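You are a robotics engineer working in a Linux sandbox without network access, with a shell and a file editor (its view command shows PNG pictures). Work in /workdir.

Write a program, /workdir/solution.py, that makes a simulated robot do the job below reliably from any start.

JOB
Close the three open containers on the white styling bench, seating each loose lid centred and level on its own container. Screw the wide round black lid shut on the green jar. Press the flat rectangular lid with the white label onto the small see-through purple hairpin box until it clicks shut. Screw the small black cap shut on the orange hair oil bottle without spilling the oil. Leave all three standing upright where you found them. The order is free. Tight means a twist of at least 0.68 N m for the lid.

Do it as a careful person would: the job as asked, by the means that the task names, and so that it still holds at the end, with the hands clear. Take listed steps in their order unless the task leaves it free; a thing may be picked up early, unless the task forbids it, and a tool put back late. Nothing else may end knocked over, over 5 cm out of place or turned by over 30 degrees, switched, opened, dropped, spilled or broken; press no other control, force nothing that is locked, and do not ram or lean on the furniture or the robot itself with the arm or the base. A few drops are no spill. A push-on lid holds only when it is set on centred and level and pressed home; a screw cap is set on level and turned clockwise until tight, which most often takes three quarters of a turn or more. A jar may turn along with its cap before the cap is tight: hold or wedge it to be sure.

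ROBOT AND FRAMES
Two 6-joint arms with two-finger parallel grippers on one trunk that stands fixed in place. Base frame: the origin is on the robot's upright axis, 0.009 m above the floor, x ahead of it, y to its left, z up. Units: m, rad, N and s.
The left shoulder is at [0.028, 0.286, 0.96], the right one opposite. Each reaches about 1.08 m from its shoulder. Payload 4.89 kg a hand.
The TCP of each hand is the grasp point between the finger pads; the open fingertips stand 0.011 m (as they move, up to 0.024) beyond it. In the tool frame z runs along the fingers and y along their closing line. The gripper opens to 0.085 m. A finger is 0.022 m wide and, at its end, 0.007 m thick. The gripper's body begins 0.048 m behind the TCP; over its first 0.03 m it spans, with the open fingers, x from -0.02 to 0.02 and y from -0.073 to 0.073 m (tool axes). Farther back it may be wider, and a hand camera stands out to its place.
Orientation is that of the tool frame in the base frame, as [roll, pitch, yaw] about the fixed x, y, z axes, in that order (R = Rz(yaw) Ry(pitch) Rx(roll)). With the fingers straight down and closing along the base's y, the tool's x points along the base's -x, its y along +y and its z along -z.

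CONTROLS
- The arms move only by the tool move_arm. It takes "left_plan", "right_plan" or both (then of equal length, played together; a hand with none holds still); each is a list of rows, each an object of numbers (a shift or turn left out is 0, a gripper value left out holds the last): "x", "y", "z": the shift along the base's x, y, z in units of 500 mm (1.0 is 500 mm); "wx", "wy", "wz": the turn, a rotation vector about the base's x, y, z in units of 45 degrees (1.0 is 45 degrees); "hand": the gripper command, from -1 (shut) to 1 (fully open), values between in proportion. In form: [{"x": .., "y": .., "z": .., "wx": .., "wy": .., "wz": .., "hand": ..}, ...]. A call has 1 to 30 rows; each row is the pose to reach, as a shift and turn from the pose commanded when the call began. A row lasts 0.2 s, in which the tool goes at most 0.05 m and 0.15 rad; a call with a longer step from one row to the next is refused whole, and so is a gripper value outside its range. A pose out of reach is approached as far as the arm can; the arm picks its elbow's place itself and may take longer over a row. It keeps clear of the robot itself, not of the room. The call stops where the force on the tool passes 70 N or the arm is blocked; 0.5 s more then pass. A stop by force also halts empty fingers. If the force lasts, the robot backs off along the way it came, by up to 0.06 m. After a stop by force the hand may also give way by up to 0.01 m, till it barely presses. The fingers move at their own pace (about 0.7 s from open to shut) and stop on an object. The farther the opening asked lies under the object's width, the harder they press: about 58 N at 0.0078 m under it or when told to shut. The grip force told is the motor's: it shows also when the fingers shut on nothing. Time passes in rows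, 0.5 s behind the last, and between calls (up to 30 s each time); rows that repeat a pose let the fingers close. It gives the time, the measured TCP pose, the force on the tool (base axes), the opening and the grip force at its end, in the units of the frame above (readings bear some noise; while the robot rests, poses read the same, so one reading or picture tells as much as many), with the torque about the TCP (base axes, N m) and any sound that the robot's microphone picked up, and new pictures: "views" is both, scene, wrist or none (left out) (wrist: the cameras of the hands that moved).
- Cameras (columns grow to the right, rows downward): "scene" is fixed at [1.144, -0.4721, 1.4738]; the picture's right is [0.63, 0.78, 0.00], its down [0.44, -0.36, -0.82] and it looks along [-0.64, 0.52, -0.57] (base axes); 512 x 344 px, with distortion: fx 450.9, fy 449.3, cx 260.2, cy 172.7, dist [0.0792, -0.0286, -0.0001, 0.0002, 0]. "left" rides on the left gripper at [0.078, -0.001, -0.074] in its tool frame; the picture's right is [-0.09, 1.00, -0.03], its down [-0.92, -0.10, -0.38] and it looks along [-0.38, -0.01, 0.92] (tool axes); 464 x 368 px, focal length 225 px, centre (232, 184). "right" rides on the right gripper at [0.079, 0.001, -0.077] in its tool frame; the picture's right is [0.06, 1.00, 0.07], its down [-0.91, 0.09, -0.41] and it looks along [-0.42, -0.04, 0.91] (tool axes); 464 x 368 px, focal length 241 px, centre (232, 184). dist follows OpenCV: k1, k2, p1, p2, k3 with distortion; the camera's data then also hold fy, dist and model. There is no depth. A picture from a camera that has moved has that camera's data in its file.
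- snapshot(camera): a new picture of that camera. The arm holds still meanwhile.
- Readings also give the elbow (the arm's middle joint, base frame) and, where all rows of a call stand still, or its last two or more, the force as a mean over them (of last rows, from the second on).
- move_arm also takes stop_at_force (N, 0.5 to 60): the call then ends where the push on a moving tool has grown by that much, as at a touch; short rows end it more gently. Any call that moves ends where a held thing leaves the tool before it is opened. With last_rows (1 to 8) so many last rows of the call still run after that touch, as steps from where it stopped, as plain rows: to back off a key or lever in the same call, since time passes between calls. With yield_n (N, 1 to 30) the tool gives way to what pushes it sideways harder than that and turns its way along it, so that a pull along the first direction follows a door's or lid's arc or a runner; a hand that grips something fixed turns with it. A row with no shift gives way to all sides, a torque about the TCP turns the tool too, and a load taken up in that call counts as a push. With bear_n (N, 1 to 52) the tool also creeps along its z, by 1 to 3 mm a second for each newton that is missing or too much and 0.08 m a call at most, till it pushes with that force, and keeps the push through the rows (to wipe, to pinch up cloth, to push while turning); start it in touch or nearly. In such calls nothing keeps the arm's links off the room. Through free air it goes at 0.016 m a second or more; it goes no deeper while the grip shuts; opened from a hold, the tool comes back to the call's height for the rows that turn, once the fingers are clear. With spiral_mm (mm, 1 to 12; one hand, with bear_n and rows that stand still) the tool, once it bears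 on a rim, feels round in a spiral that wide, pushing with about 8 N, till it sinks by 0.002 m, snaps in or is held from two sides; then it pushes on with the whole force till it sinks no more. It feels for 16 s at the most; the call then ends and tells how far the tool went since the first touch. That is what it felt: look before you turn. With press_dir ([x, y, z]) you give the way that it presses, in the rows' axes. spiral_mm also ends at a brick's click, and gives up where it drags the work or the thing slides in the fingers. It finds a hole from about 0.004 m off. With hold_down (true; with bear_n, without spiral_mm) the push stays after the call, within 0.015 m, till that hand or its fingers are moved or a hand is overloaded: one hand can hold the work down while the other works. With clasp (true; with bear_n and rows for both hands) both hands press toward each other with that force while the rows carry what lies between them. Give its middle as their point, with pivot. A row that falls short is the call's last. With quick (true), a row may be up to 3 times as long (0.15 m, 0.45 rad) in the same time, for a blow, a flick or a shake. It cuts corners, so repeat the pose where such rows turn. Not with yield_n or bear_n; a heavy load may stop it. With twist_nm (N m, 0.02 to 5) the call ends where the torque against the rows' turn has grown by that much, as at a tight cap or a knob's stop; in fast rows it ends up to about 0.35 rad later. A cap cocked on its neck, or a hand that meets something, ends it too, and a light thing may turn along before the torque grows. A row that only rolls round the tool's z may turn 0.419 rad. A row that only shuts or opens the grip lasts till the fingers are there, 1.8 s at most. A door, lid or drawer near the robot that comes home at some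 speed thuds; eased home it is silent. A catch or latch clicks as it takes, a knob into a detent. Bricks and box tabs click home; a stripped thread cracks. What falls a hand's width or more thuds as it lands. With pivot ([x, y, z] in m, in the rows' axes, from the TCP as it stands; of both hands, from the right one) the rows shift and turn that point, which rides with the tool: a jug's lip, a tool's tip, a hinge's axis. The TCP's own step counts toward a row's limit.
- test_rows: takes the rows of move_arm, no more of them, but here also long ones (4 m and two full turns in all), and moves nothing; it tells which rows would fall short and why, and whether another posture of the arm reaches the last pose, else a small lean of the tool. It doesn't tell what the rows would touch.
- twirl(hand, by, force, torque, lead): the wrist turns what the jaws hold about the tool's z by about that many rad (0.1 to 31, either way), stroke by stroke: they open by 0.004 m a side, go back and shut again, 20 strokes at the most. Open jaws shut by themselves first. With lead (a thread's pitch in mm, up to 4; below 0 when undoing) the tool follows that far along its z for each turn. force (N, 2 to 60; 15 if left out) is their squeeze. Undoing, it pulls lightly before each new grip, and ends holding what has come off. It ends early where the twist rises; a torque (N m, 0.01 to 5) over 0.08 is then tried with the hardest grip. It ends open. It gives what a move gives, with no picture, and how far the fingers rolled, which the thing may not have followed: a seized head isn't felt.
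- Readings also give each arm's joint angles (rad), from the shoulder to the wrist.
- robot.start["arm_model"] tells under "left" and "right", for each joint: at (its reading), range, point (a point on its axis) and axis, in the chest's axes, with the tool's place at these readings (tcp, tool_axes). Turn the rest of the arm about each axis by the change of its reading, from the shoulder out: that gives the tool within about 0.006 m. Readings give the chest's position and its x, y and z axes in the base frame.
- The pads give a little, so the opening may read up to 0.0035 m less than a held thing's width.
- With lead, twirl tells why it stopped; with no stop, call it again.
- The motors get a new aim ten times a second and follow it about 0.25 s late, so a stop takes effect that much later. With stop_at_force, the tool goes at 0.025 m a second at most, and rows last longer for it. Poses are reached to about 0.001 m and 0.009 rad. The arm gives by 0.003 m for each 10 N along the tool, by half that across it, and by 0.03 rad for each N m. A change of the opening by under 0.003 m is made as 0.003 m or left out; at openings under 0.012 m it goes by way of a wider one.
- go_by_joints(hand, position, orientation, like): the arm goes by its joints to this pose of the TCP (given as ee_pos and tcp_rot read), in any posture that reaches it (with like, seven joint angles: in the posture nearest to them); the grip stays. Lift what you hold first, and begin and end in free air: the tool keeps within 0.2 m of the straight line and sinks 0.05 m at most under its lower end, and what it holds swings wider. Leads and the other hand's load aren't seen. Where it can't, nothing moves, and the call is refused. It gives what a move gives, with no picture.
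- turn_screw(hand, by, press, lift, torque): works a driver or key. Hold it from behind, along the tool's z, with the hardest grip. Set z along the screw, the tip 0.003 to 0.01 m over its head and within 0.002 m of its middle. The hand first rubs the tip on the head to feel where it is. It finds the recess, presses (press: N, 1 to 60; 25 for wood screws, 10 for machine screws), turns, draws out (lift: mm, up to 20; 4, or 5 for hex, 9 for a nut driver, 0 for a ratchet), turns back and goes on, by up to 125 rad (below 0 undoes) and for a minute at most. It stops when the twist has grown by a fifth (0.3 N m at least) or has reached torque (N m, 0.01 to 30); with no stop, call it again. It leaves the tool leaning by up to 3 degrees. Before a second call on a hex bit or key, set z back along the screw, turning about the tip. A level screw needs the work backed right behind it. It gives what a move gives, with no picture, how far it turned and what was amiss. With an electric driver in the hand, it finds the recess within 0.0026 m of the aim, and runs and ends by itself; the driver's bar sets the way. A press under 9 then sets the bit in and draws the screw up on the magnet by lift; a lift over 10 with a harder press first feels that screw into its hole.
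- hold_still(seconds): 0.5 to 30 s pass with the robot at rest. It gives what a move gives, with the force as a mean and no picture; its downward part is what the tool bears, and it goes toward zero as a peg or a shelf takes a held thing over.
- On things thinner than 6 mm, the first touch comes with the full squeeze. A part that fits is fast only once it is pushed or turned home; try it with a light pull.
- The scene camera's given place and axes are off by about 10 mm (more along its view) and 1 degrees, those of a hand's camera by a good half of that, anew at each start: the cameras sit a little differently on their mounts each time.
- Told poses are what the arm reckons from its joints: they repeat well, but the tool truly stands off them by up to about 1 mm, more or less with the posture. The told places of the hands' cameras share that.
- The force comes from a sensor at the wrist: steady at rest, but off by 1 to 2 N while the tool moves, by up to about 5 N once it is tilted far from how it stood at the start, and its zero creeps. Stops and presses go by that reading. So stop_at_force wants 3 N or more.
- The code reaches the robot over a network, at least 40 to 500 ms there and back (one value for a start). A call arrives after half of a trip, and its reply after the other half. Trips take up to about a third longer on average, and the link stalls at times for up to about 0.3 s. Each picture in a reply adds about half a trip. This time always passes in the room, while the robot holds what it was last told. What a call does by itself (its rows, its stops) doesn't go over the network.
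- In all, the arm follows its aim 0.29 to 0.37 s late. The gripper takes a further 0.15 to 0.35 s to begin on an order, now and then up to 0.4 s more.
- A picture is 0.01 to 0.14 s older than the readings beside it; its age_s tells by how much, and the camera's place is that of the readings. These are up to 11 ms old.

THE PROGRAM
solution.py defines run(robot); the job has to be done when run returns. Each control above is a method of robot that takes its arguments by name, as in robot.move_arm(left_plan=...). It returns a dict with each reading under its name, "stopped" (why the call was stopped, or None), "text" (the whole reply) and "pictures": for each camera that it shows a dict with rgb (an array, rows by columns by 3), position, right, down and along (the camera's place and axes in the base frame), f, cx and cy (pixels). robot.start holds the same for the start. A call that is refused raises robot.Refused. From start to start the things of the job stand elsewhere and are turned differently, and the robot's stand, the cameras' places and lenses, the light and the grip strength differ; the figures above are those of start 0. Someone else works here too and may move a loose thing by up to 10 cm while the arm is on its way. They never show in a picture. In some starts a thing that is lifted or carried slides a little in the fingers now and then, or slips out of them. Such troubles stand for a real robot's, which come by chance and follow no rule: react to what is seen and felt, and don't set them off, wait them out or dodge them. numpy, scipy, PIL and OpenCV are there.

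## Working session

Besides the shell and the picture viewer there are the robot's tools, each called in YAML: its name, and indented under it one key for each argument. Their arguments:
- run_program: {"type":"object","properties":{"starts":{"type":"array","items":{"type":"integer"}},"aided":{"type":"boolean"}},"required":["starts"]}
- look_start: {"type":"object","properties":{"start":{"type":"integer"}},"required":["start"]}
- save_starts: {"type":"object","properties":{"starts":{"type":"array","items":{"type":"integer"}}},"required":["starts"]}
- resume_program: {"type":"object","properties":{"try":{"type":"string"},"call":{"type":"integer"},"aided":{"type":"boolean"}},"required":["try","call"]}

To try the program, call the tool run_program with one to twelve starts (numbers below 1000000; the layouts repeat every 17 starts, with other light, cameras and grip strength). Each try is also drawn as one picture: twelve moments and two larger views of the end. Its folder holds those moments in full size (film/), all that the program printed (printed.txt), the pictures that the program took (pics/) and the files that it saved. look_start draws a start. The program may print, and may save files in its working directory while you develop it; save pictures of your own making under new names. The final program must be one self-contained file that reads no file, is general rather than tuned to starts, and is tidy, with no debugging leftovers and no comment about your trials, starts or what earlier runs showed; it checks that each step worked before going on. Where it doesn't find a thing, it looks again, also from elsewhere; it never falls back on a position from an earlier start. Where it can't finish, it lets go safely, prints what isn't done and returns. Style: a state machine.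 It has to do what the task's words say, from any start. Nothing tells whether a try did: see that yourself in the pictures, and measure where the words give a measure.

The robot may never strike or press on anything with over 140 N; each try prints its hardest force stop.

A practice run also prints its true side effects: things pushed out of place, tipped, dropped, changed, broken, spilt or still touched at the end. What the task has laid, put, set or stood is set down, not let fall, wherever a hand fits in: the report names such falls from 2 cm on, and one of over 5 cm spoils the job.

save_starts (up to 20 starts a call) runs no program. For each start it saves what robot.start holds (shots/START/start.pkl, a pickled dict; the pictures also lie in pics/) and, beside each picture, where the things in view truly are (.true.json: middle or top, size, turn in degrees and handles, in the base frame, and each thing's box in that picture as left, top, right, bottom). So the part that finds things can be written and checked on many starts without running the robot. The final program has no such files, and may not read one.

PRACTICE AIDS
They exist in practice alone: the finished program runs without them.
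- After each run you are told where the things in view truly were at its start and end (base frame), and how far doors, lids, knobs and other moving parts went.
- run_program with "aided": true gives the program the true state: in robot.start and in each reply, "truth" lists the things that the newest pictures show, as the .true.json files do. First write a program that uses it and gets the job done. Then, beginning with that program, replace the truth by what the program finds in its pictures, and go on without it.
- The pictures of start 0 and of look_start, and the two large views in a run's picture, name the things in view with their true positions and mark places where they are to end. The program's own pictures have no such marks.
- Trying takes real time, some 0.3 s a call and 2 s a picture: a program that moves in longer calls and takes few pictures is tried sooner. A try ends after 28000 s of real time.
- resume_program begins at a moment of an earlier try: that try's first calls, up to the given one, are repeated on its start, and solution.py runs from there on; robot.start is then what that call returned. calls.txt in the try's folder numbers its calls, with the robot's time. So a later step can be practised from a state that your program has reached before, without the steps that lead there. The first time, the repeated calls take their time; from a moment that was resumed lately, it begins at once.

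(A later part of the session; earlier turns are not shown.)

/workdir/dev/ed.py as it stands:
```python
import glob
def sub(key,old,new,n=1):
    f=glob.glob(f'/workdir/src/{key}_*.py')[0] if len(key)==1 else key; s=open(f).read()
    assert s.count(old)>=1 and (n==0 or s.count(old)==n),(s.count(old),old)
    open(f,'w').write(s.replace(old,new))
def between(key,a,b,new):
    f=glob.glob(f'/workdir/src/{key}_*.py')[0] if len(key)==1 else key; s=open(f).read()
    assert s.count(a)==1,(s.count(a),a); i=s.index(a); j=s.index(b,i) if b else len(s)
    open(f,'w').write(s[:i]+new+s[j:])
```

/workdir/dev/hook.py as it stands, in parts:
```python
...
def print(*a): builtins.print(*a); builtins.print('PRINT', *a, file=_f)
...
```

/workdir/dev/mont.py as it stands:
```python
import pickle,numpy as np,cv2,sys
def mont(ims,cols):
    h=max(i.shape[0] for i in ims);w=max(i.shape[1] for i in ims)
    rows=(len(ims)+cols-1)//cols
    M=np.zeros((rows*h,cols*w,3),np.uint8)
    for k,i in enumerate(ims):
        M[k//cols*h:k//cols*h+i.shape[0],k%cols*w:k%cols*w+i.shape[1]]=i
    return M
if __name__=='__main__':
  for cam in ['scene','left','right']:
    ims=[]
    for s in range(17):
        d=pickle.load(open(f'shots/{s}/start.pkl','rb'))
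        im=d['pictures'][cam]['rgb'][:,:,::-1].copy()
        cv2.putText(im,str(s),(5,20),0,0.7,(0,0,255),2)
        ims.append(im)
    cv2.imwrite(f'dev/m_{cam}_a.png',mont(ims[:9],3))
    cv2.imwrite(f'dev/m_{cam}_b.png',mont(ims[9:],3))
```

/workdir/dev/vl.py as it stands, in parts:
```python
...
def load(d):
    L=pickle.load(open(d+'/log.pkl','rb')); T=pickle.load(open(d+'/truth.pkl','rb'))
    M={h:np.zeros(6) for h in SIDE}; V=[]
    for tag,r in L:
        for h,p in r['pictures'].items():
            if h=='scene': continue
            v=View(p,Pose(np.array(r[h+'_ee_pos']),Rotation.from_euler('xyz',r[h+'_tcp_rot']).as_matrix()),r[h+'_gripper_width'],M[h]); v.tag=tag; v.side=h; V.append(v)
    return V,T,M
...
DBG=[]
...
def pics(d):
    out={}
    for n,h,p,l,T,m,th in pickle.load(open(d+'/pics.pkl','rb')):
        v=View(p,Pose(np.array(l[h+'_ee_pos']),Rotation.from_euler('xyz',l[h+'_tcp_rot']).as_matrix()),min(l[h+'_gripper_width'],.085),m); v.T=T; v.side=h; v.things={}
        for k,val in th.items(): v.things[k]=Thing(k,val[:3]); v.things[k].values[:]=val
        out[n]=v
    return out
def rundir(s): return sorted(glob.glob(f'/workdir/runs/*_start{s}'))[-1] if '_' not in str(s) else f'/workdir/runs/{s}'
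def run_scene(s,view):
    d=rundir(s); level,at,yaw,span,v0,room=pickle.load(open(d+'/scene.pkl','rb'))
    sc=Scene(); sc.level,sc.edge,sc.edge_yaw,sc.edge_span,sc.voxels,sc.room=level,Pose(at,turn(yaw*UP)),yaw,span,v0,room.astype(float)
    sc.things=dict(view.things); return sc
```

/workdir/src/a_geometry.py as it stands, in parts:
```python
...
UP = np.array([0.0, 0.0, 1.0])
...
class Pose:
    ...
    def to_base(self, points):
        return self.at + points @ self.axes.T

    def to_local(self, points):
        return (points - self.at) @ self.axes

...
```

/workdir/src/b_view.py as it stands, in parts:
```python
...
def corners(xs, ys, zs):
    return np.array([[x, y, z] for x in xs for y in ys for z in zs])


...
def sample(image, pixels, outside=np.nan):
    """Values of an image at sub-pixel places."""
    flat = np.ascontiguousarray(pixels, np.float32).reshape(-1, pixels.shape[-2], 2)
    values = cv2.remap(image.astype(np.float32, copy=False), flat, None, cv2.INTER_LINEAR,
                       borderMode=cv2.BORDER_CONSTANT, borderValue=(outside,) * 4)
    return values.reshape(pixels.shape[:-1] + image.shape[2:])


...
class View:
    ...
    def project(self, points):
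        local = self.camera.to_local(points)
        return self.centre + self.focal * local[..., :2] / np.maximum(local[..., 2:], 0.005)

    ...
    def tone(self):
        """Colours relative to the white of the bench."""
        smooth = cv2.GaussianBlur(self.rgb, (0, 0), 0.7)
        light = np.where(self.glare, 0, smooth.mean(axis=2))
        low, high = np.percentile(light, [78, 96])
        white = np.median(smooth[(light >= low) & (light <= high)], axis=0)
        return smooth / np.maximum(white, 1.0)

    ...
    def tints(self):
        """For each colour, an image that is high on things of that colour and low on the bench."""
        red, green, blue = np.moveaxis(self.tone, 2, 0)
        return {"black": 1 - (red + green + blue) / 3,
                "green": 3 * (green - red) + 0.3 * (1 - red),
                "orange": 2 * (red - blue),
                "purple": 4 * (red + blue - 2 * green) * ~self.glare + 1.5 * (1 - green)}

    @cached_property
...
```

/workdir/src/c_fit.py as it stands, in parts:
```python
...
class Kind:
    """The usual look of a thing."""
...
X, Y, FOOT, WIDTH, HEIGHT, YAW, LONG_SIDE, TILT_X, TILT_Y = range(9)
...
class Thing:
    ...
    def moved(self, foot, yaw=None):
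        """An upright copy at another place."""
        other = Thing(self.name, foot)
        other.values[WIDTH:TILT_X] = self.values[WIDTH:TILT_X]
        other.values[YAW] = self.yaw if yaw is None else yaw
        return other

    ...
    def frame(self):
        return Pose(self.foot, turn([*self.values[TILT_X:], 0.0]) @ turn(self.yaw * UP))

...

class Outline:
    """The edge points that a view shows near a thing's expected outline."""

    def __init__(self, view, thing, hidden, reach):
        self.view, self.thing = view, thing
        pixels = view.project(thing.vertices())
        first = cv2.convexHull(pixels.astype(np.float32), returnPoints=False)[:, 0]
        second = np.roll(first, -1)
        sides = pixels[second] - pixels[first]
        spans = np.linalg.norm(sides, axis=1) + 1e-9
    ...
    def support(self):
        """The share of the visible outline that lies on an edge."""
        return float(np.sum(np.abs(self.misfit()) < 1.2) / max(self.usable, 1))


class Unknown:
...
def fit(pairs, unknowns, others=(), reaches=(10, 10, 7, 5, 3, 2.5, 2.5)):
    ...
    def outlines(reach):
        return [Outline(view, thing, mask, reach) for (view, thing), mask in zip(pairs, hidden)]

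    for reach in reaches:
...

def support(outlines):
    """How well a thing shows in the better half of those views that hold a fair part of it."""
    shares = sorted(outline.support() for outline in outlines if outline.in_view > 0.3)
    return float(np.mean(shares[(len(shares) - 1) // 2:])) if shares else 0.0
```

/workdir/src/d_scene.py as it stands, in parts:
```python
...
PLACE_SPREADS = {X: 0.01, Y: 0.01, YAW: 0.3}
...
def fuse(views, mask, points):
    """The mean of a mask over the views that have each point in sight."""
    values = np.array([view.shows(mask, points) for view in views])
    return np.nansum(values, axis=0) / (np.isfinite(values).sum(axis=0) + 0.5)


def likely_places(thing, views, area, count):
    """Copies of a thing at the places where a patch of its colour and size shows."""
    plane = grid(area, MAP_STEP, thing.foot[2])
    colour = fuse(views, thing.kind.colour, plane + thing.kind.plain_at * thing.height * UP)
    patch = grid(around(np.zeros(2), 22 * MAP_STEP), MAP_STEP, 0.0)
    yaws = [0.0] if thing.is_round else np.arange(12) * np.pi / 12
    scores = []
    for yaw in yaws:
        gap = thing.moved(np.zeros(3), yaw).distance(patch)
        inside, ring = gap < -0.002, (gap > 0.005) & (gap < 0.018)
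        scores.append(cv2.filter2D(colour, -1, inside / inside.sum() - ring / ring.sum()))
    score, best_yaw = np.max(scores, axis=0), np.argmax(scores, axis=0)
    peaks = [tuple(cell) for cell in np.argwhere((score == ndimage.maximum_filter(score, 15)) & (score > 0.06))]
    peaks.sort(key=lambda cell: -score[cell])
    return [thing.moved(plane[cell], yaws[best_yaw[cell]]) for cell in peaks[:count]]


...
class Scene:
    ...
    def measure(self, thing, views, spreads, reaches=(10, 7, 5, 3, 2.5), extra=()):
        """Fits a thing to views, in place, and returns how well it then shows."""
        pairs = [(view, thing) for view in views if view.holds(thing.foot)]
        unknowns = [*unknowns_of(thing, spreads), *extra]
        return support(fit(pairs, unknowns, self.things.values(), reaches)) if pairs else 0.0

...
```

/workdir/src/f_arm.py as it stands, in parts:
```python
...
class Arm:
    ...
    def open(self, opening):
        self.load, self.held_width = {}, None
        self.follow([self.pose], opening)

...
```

View /workdir/dev/a.png

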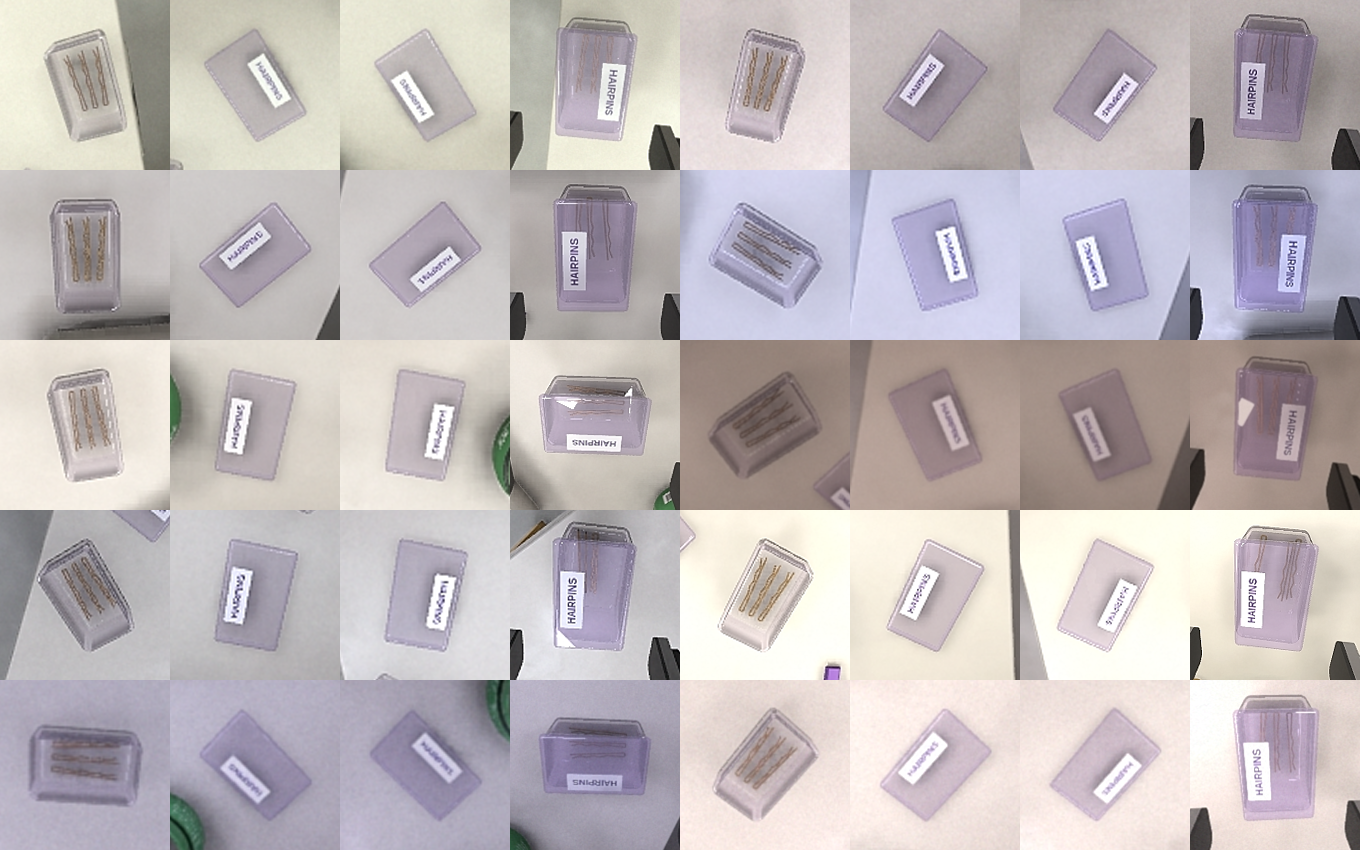

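```bash
cd /workdir/dev && cat > t3.py <<'EOF'
from vl import *
acc=[]
for s in (0,2,3,5,6,8,9,11,12,10):
    P=pics(rundir(s)); ns=sorted(P)[20:]; v=[P[n] for n in ns[:8]]
    t=v[5].things['box lid']; L=t.width*t.values[LONG_SIDE]
    g=np.stack(np.meshgrid(np.linspace(-.6,.6,121)*L,np.linspace(-.6,.6,121)*t.width,[t.height],indexing='ij'),-1)[:,:,0]
    for w in v[2:5]:
        im=sample(w.tone[...,1],w.project(t.frame().to_base(g)))
        if im[40:80,25:50].mean()>im[40:80,70:95].mean(): im=im[::-1,::-1]
        acc.append(im)
        a=im[:,70:95].mean(1); b=im[38:82].mean(0); da=np.gradient(a); db=np.gradient(b)
        print(s,(np.argmax(da[20:60])+20-60)/100,(np.argmin(da[60:100]))/100,np.argmax(db[60:80])/100,(np.argmin(db[88:105])+28)/100,end=' | ')
    print()
cv2.imwrite('a.png',cv2.resize(np.clip((np.mean(acc,0)-.6)*500,0,255).astype(np.uint8),(240,380)))
EOF
python3 t3.py; python3 - <<'EOF'
import json,glob
for s in (1,8,9,14,16,10):
    for f in glob.glob(f'/workdir/shots/{s}/pics/*.true.json'):
        d=json.load(open(f)); d=d if isinstance(d,list) else d.get('things')
        r=[t['size'] for t in d if t['name']=='hair clay jar']
        if r: print(s,r); break
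EOF
```

```text
0 -0.26 0.27 0.09 0.39 | 0 -0.27 0.26 0.11 0.4 | 0 -0.25 0.27 0.1 0.4 | 
2 -0.27 0.25 0.1 0.39 | 2 -0.25 0.27 0.11 0.4 | 2 -0.28 0.24 0.11 0.4 | 
3 -0.26 0.26 0.1 0.39 | 3 -0.25 0.27 0.1 0.4 | 3 -0.27 0.25 0.11 0.4 | 
5 -0.26 0.26 0.1 0.39 | 5 -0.27 0.25 0.1 0.39 | 5 -0.25 0.27 0.1 0.39 | 
6 -0.26 0.25 0.1 0.39 | 6 -0.25 0.26 0.1 0.39 | 6 -0.26 0.26 0.12 0.41 | 
8 -0.26 0.26 0.09 0.38 | 8 -0.27 0.26 0.1 0.4 | 8 -0.25 0.27 0.09 0.38 | 
9 -0.26 0.26 0.09 0.38 | 9 -0.25 0.27 0.11 0.4 | 9 -0.28 0.25 0.1 0.39 | 
11 -0.27 0.26 0.09 0.39 | 11 -0.25 0.27 0.1 0.4 | 11 -0.28 0.25 0.1 0.4 | 
12 -0.27 0.26 0.1 0.4 | 12 -0.26 0.27 0.08 0.38 | 12 -0.26 0.26 0.12 0.41 | 
10 -0.27 0.26 0.09 0.39 | 10 -0.26 0.26 0.1 0.4 | 10 -0.27 0.26 0.09 0.39 | 
1 [[0.085, 0.085, 0.052]]
8 [[0.085, 0.085, 0.054]]
9 [[0.085, 0.085, 0.058]]
14 [[0.086, 0.086, 0.06]]
16 [[0.085, 0.085, 0.058]]
10 [[0.084, 0.084, 0.053]]
```

```bash
cd /workdir && cp -r src /tmp/src_v1 && cat > /tmp/e.py <<'EOF'
import sys; sys.path.insert(0,'/workdir/dev')
from ed import *
sub('b','''                "orange": 2 * (red - blue),
''','''                "orange": 2 * (red - blue),
                "white": 1.5 * green,
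''')
sub('c','''class Outline:
''','''class Label:
    """The label on the box lid, which tells that lid from the box's own rim."""
    kind = Kind("white", 1.0, 0.0, 0.0, ())
    MIDDLE, HALF = np.array([0.0, 0.2475]), np.array([0.26, 0.1475])  # shares of the lid's sides

    def __init__(self, lid):
        self.lid, self.values = lid, lid.values

    def vertices(self):
        sides = self.lid.width * np.array([self.values[LONG_SIDE], 1.0])
        xs, ys = ((self.MIDDLE + np.outer([-1, 1], self.HALF)) * sides).T
        return self.lid.frame().to_base(corners(xs, ys, [1.45 * self.lid.height]))

    def distance(self, points):
        """How far points lie beside the label."""
        local, outline = (self.lid.frame().to_local(some)[..., :2] for some in (points, self.vertices()))
        return np.maximum(outline.min(axis=0) - local, local - outline.max(axis=0)).max(axis=-1)


class Outline:
''')
sub('c','''        return [Outline(view, thing, mask, reach) for (view, thing), mask in zip(pairs, hidden)]
''','''        return [Outline(view, part, mask, reach) for (view, thing), mask in zip(pairs, hidden)
                for part in ([thing, Label(thing)] if thing.name == "box lid" else [thing])]
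''')
between('c','def support(outlines):',None,'''def support(outlines):
    """How well a thing, and its label, show in the better half of those views that hold a fair part of it."""
    def support_of(kind):
        shares = sorted(outline.support() for outline in outlines
                        if outline.thing.kind is kind and outline.in_view > 0.3)
        return float(np.mean(shares[(len(shares) - 1) // 2:])) if shares else 0.0

    DBG.append([round(support_of(outline.thing.kind), 2) for outline in outlines[:2]])
    return min(support_of(outline.thing.kind) for outline in outlines)


''')
between('d','''    yaws = [0.0] if thing.is_round else np.arange(12) * np.pi / 12''','''    score, best_yaw''','''    yaws = [0.0] if thing.is_round else np.arange(24) * np.pi / 12
    scores = []
    for yaw in yaws:
        model = thing.moved(np.zeros(3), yaw)
        gap = model.distance(patch)
        scores.append(mean_over(colour, gap < -0.002) - mean_over(colour, (gap > 0.005) & (gap < 0.018)))
        if thing.name == "box lid":
            beside = Label(model).distance(patch)
            contrast = mean_over(light, beside < 0) - mean_over(light, (beside > 0) & (beside < 0.006))
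            scores[-1] += 6 * np.clip(contrast, 0, 0.2) * mean_over(colour, (gap < 0) & (beside > 0))
''')
sub('d','''    colour = fuse(views, thing.kind.colour, plane + thing.kind.plain_at * thing.height * UP)
''','''    colour, light = (fuse(views, mask, plane + thing.kind.plain_at * thing.height * UP)
                     for mask in (thing.kind.colour, "light"))
''')
sub('d','''def likely_places(''','''def mean_over(image, patch):
    return cv2.filter2D(image, -1, patch / patch.sum())


def likely_places(''')
EOF
python3 /tmp/e.py; cat > dev/t4.py <<'EOF'
from vl import *
for s in (0,2,3,5,6,8,9,11,12,10):
    P=pics(rundir(s)); ns=sorted(P); v=[P[n] for n in ns[20:28]]; S=[P[n] for n in ns[:20]]
    for w in S: w.mount=[x for x in P.values() if x.side==w.side][-1].mount
    out=[]
    for V,w in ((S,v[4]),(v[2:4],v[4]),(v[4:5],v[4]),(v[5:6],v[6]),(v[7:8],v[7])):
        sc=run_scene(s,w); t=w.things['box lid']; r=[]
        for a in (0,np.pi):
            u=t.moved(t.foot,t.yaw+a); DBG.clear(); m=sc.measure(u,V,PLACE_SPREADS); r.append((m,DBG[-1],u))
        r.sort(key=lambda x:-x[0]); T=V[-1].T['box lid']; e=(r[0][2].foot[:2]-T['centre'][:2])*1e3
        out.append(f"{r[0][1]} x{r[1][0]:.2f} e({e[0]:.1f},{e[1]:.1f})")
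    sc=run_scene(s,v[0]); b=sc.things['box']; u=sc.things['box lid'].moved(b.top+.003*UP,b.yaw)
    print(s,*out,'empty box',round(sc.measure(u,v[:2],PLACE_SPREADS),2))
EOF
cd dev; python3 t4.py
```

```text
0 [0.96, 0.98] x0.04 e(0.2,0.3) [0.9, 1.0] x0.00 e(0.1,0.2) [0.72, 0.92] x0.11 e(-0.2,0.3) [0.7, 0.93] x0.03 e(0.1,0.1) [0.84, 0.92] x0.05 e(0.2,-1.1) empty box 0.2
2 [0.97, 0.98] x0.32 e(-0.4,0.9) [0.96, 0.97] x0.14 e(-0.8,1.0) [0.62, 0.88] x0.00 e(-0.4,1.4) [0.85, 0.86] x0.00 e(-0.2,1.5) [0.91, 0.83] x0.07 e(-0.9,1.7) empty box 0.3
3 [0.94, 0.96] x0.24 e(0.1,-0.1) [0.85, 0.99] x0.20 e(-0.4,0.2) [0.84, 0.9] x0.00 e(-0.4,0.1) [0.88, 0.89] x0.03 e(0.2,0.7) [0.87, 0.97] x0.07 e(-0.2,0.5) empty box 0.43
5 [0.95, 0.94] x0.18 e(0.5,0.3) [0.91, 0.96] x0.12 e(0.2,0.8) [0.61, 0.94] x0.17 e(0.2,0.3) [0.8, 0.69] x0.02 e(0.6,0.7) [0.92, 0.98] x0.28 e(0.7,0.6) empty box 0.33
6 [0.95, 0.97] x0.16 e(0.6,-0.7) [0.94, 0.97] x0.15 e(0.1,-0.7) [0.69, 0.93] x0.03 e(-0.3,-0.8) [0.89, 0.88] x0.05 e(1.3,-0.6) [0.78, 0.96] x0.10 e(0.1,-1.3) empty box 0.36
8 [0.95, 0.99] x0.09 e(0.0,0.2) [0.84, 0.96] x0.00 e(-0.2,-0.2) [0.68, 0.93] x0.00 e(-0.8,-0.7) [0.89, 0.83] x0.00 e(0.0,-0.8) [0.81, 0.93] x0.11 e(0.5,-0.1) empty box 0.24
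9 [0.94, 1.0] x0.28 e(0.3,0.1) [0.96, 0.95] x0.15 e(0.4,0.3) [0.89, 0.96] x0.00 e(0.1,0.7) [0.86, 0.84] x0.05 e(-0.2,1.2) [0.81, 0.94] x0.08 e(0.5,0.1) empty box 0.34
11 [0.95, 0.96] x0.26 e(0.0,0.0) [0.95, 1.0] x0.03 e(-0.4,0.2) [0.81, 0.99] x0.09 e(-0.4,0.4) [0.84, 0.84] x0.00 e(0.2,0.8) [0.78, 0.97] x0.07 e(-0.4,0.2) empty box 0.26
12 [0.93, 0.98] x0.13 e(0.3,0.2) [0.93, 1.0] x0.05 e(0.1,0.2) [0.78, 0.89] x0.02 e(-0.1,0.3) [0.88, 0.86] x0.04 e(0.7,0.5) [0.73, 0.91] x0.07 e(-0.4,0.1) empty box 0.19
10 [0.93, 0.99] x0.20 e(1.7,-0.4) [0.89, 0.92] x0.08 e(1.2,-0.7) [0.81, 0.92] x0.02 e(0.6,-0.5) [0.84, 0.93] x0.00 e(1.7,-0.4) [0.84, 0.91] x0.05 e(0.8,-0.8) empty box 0.29
```

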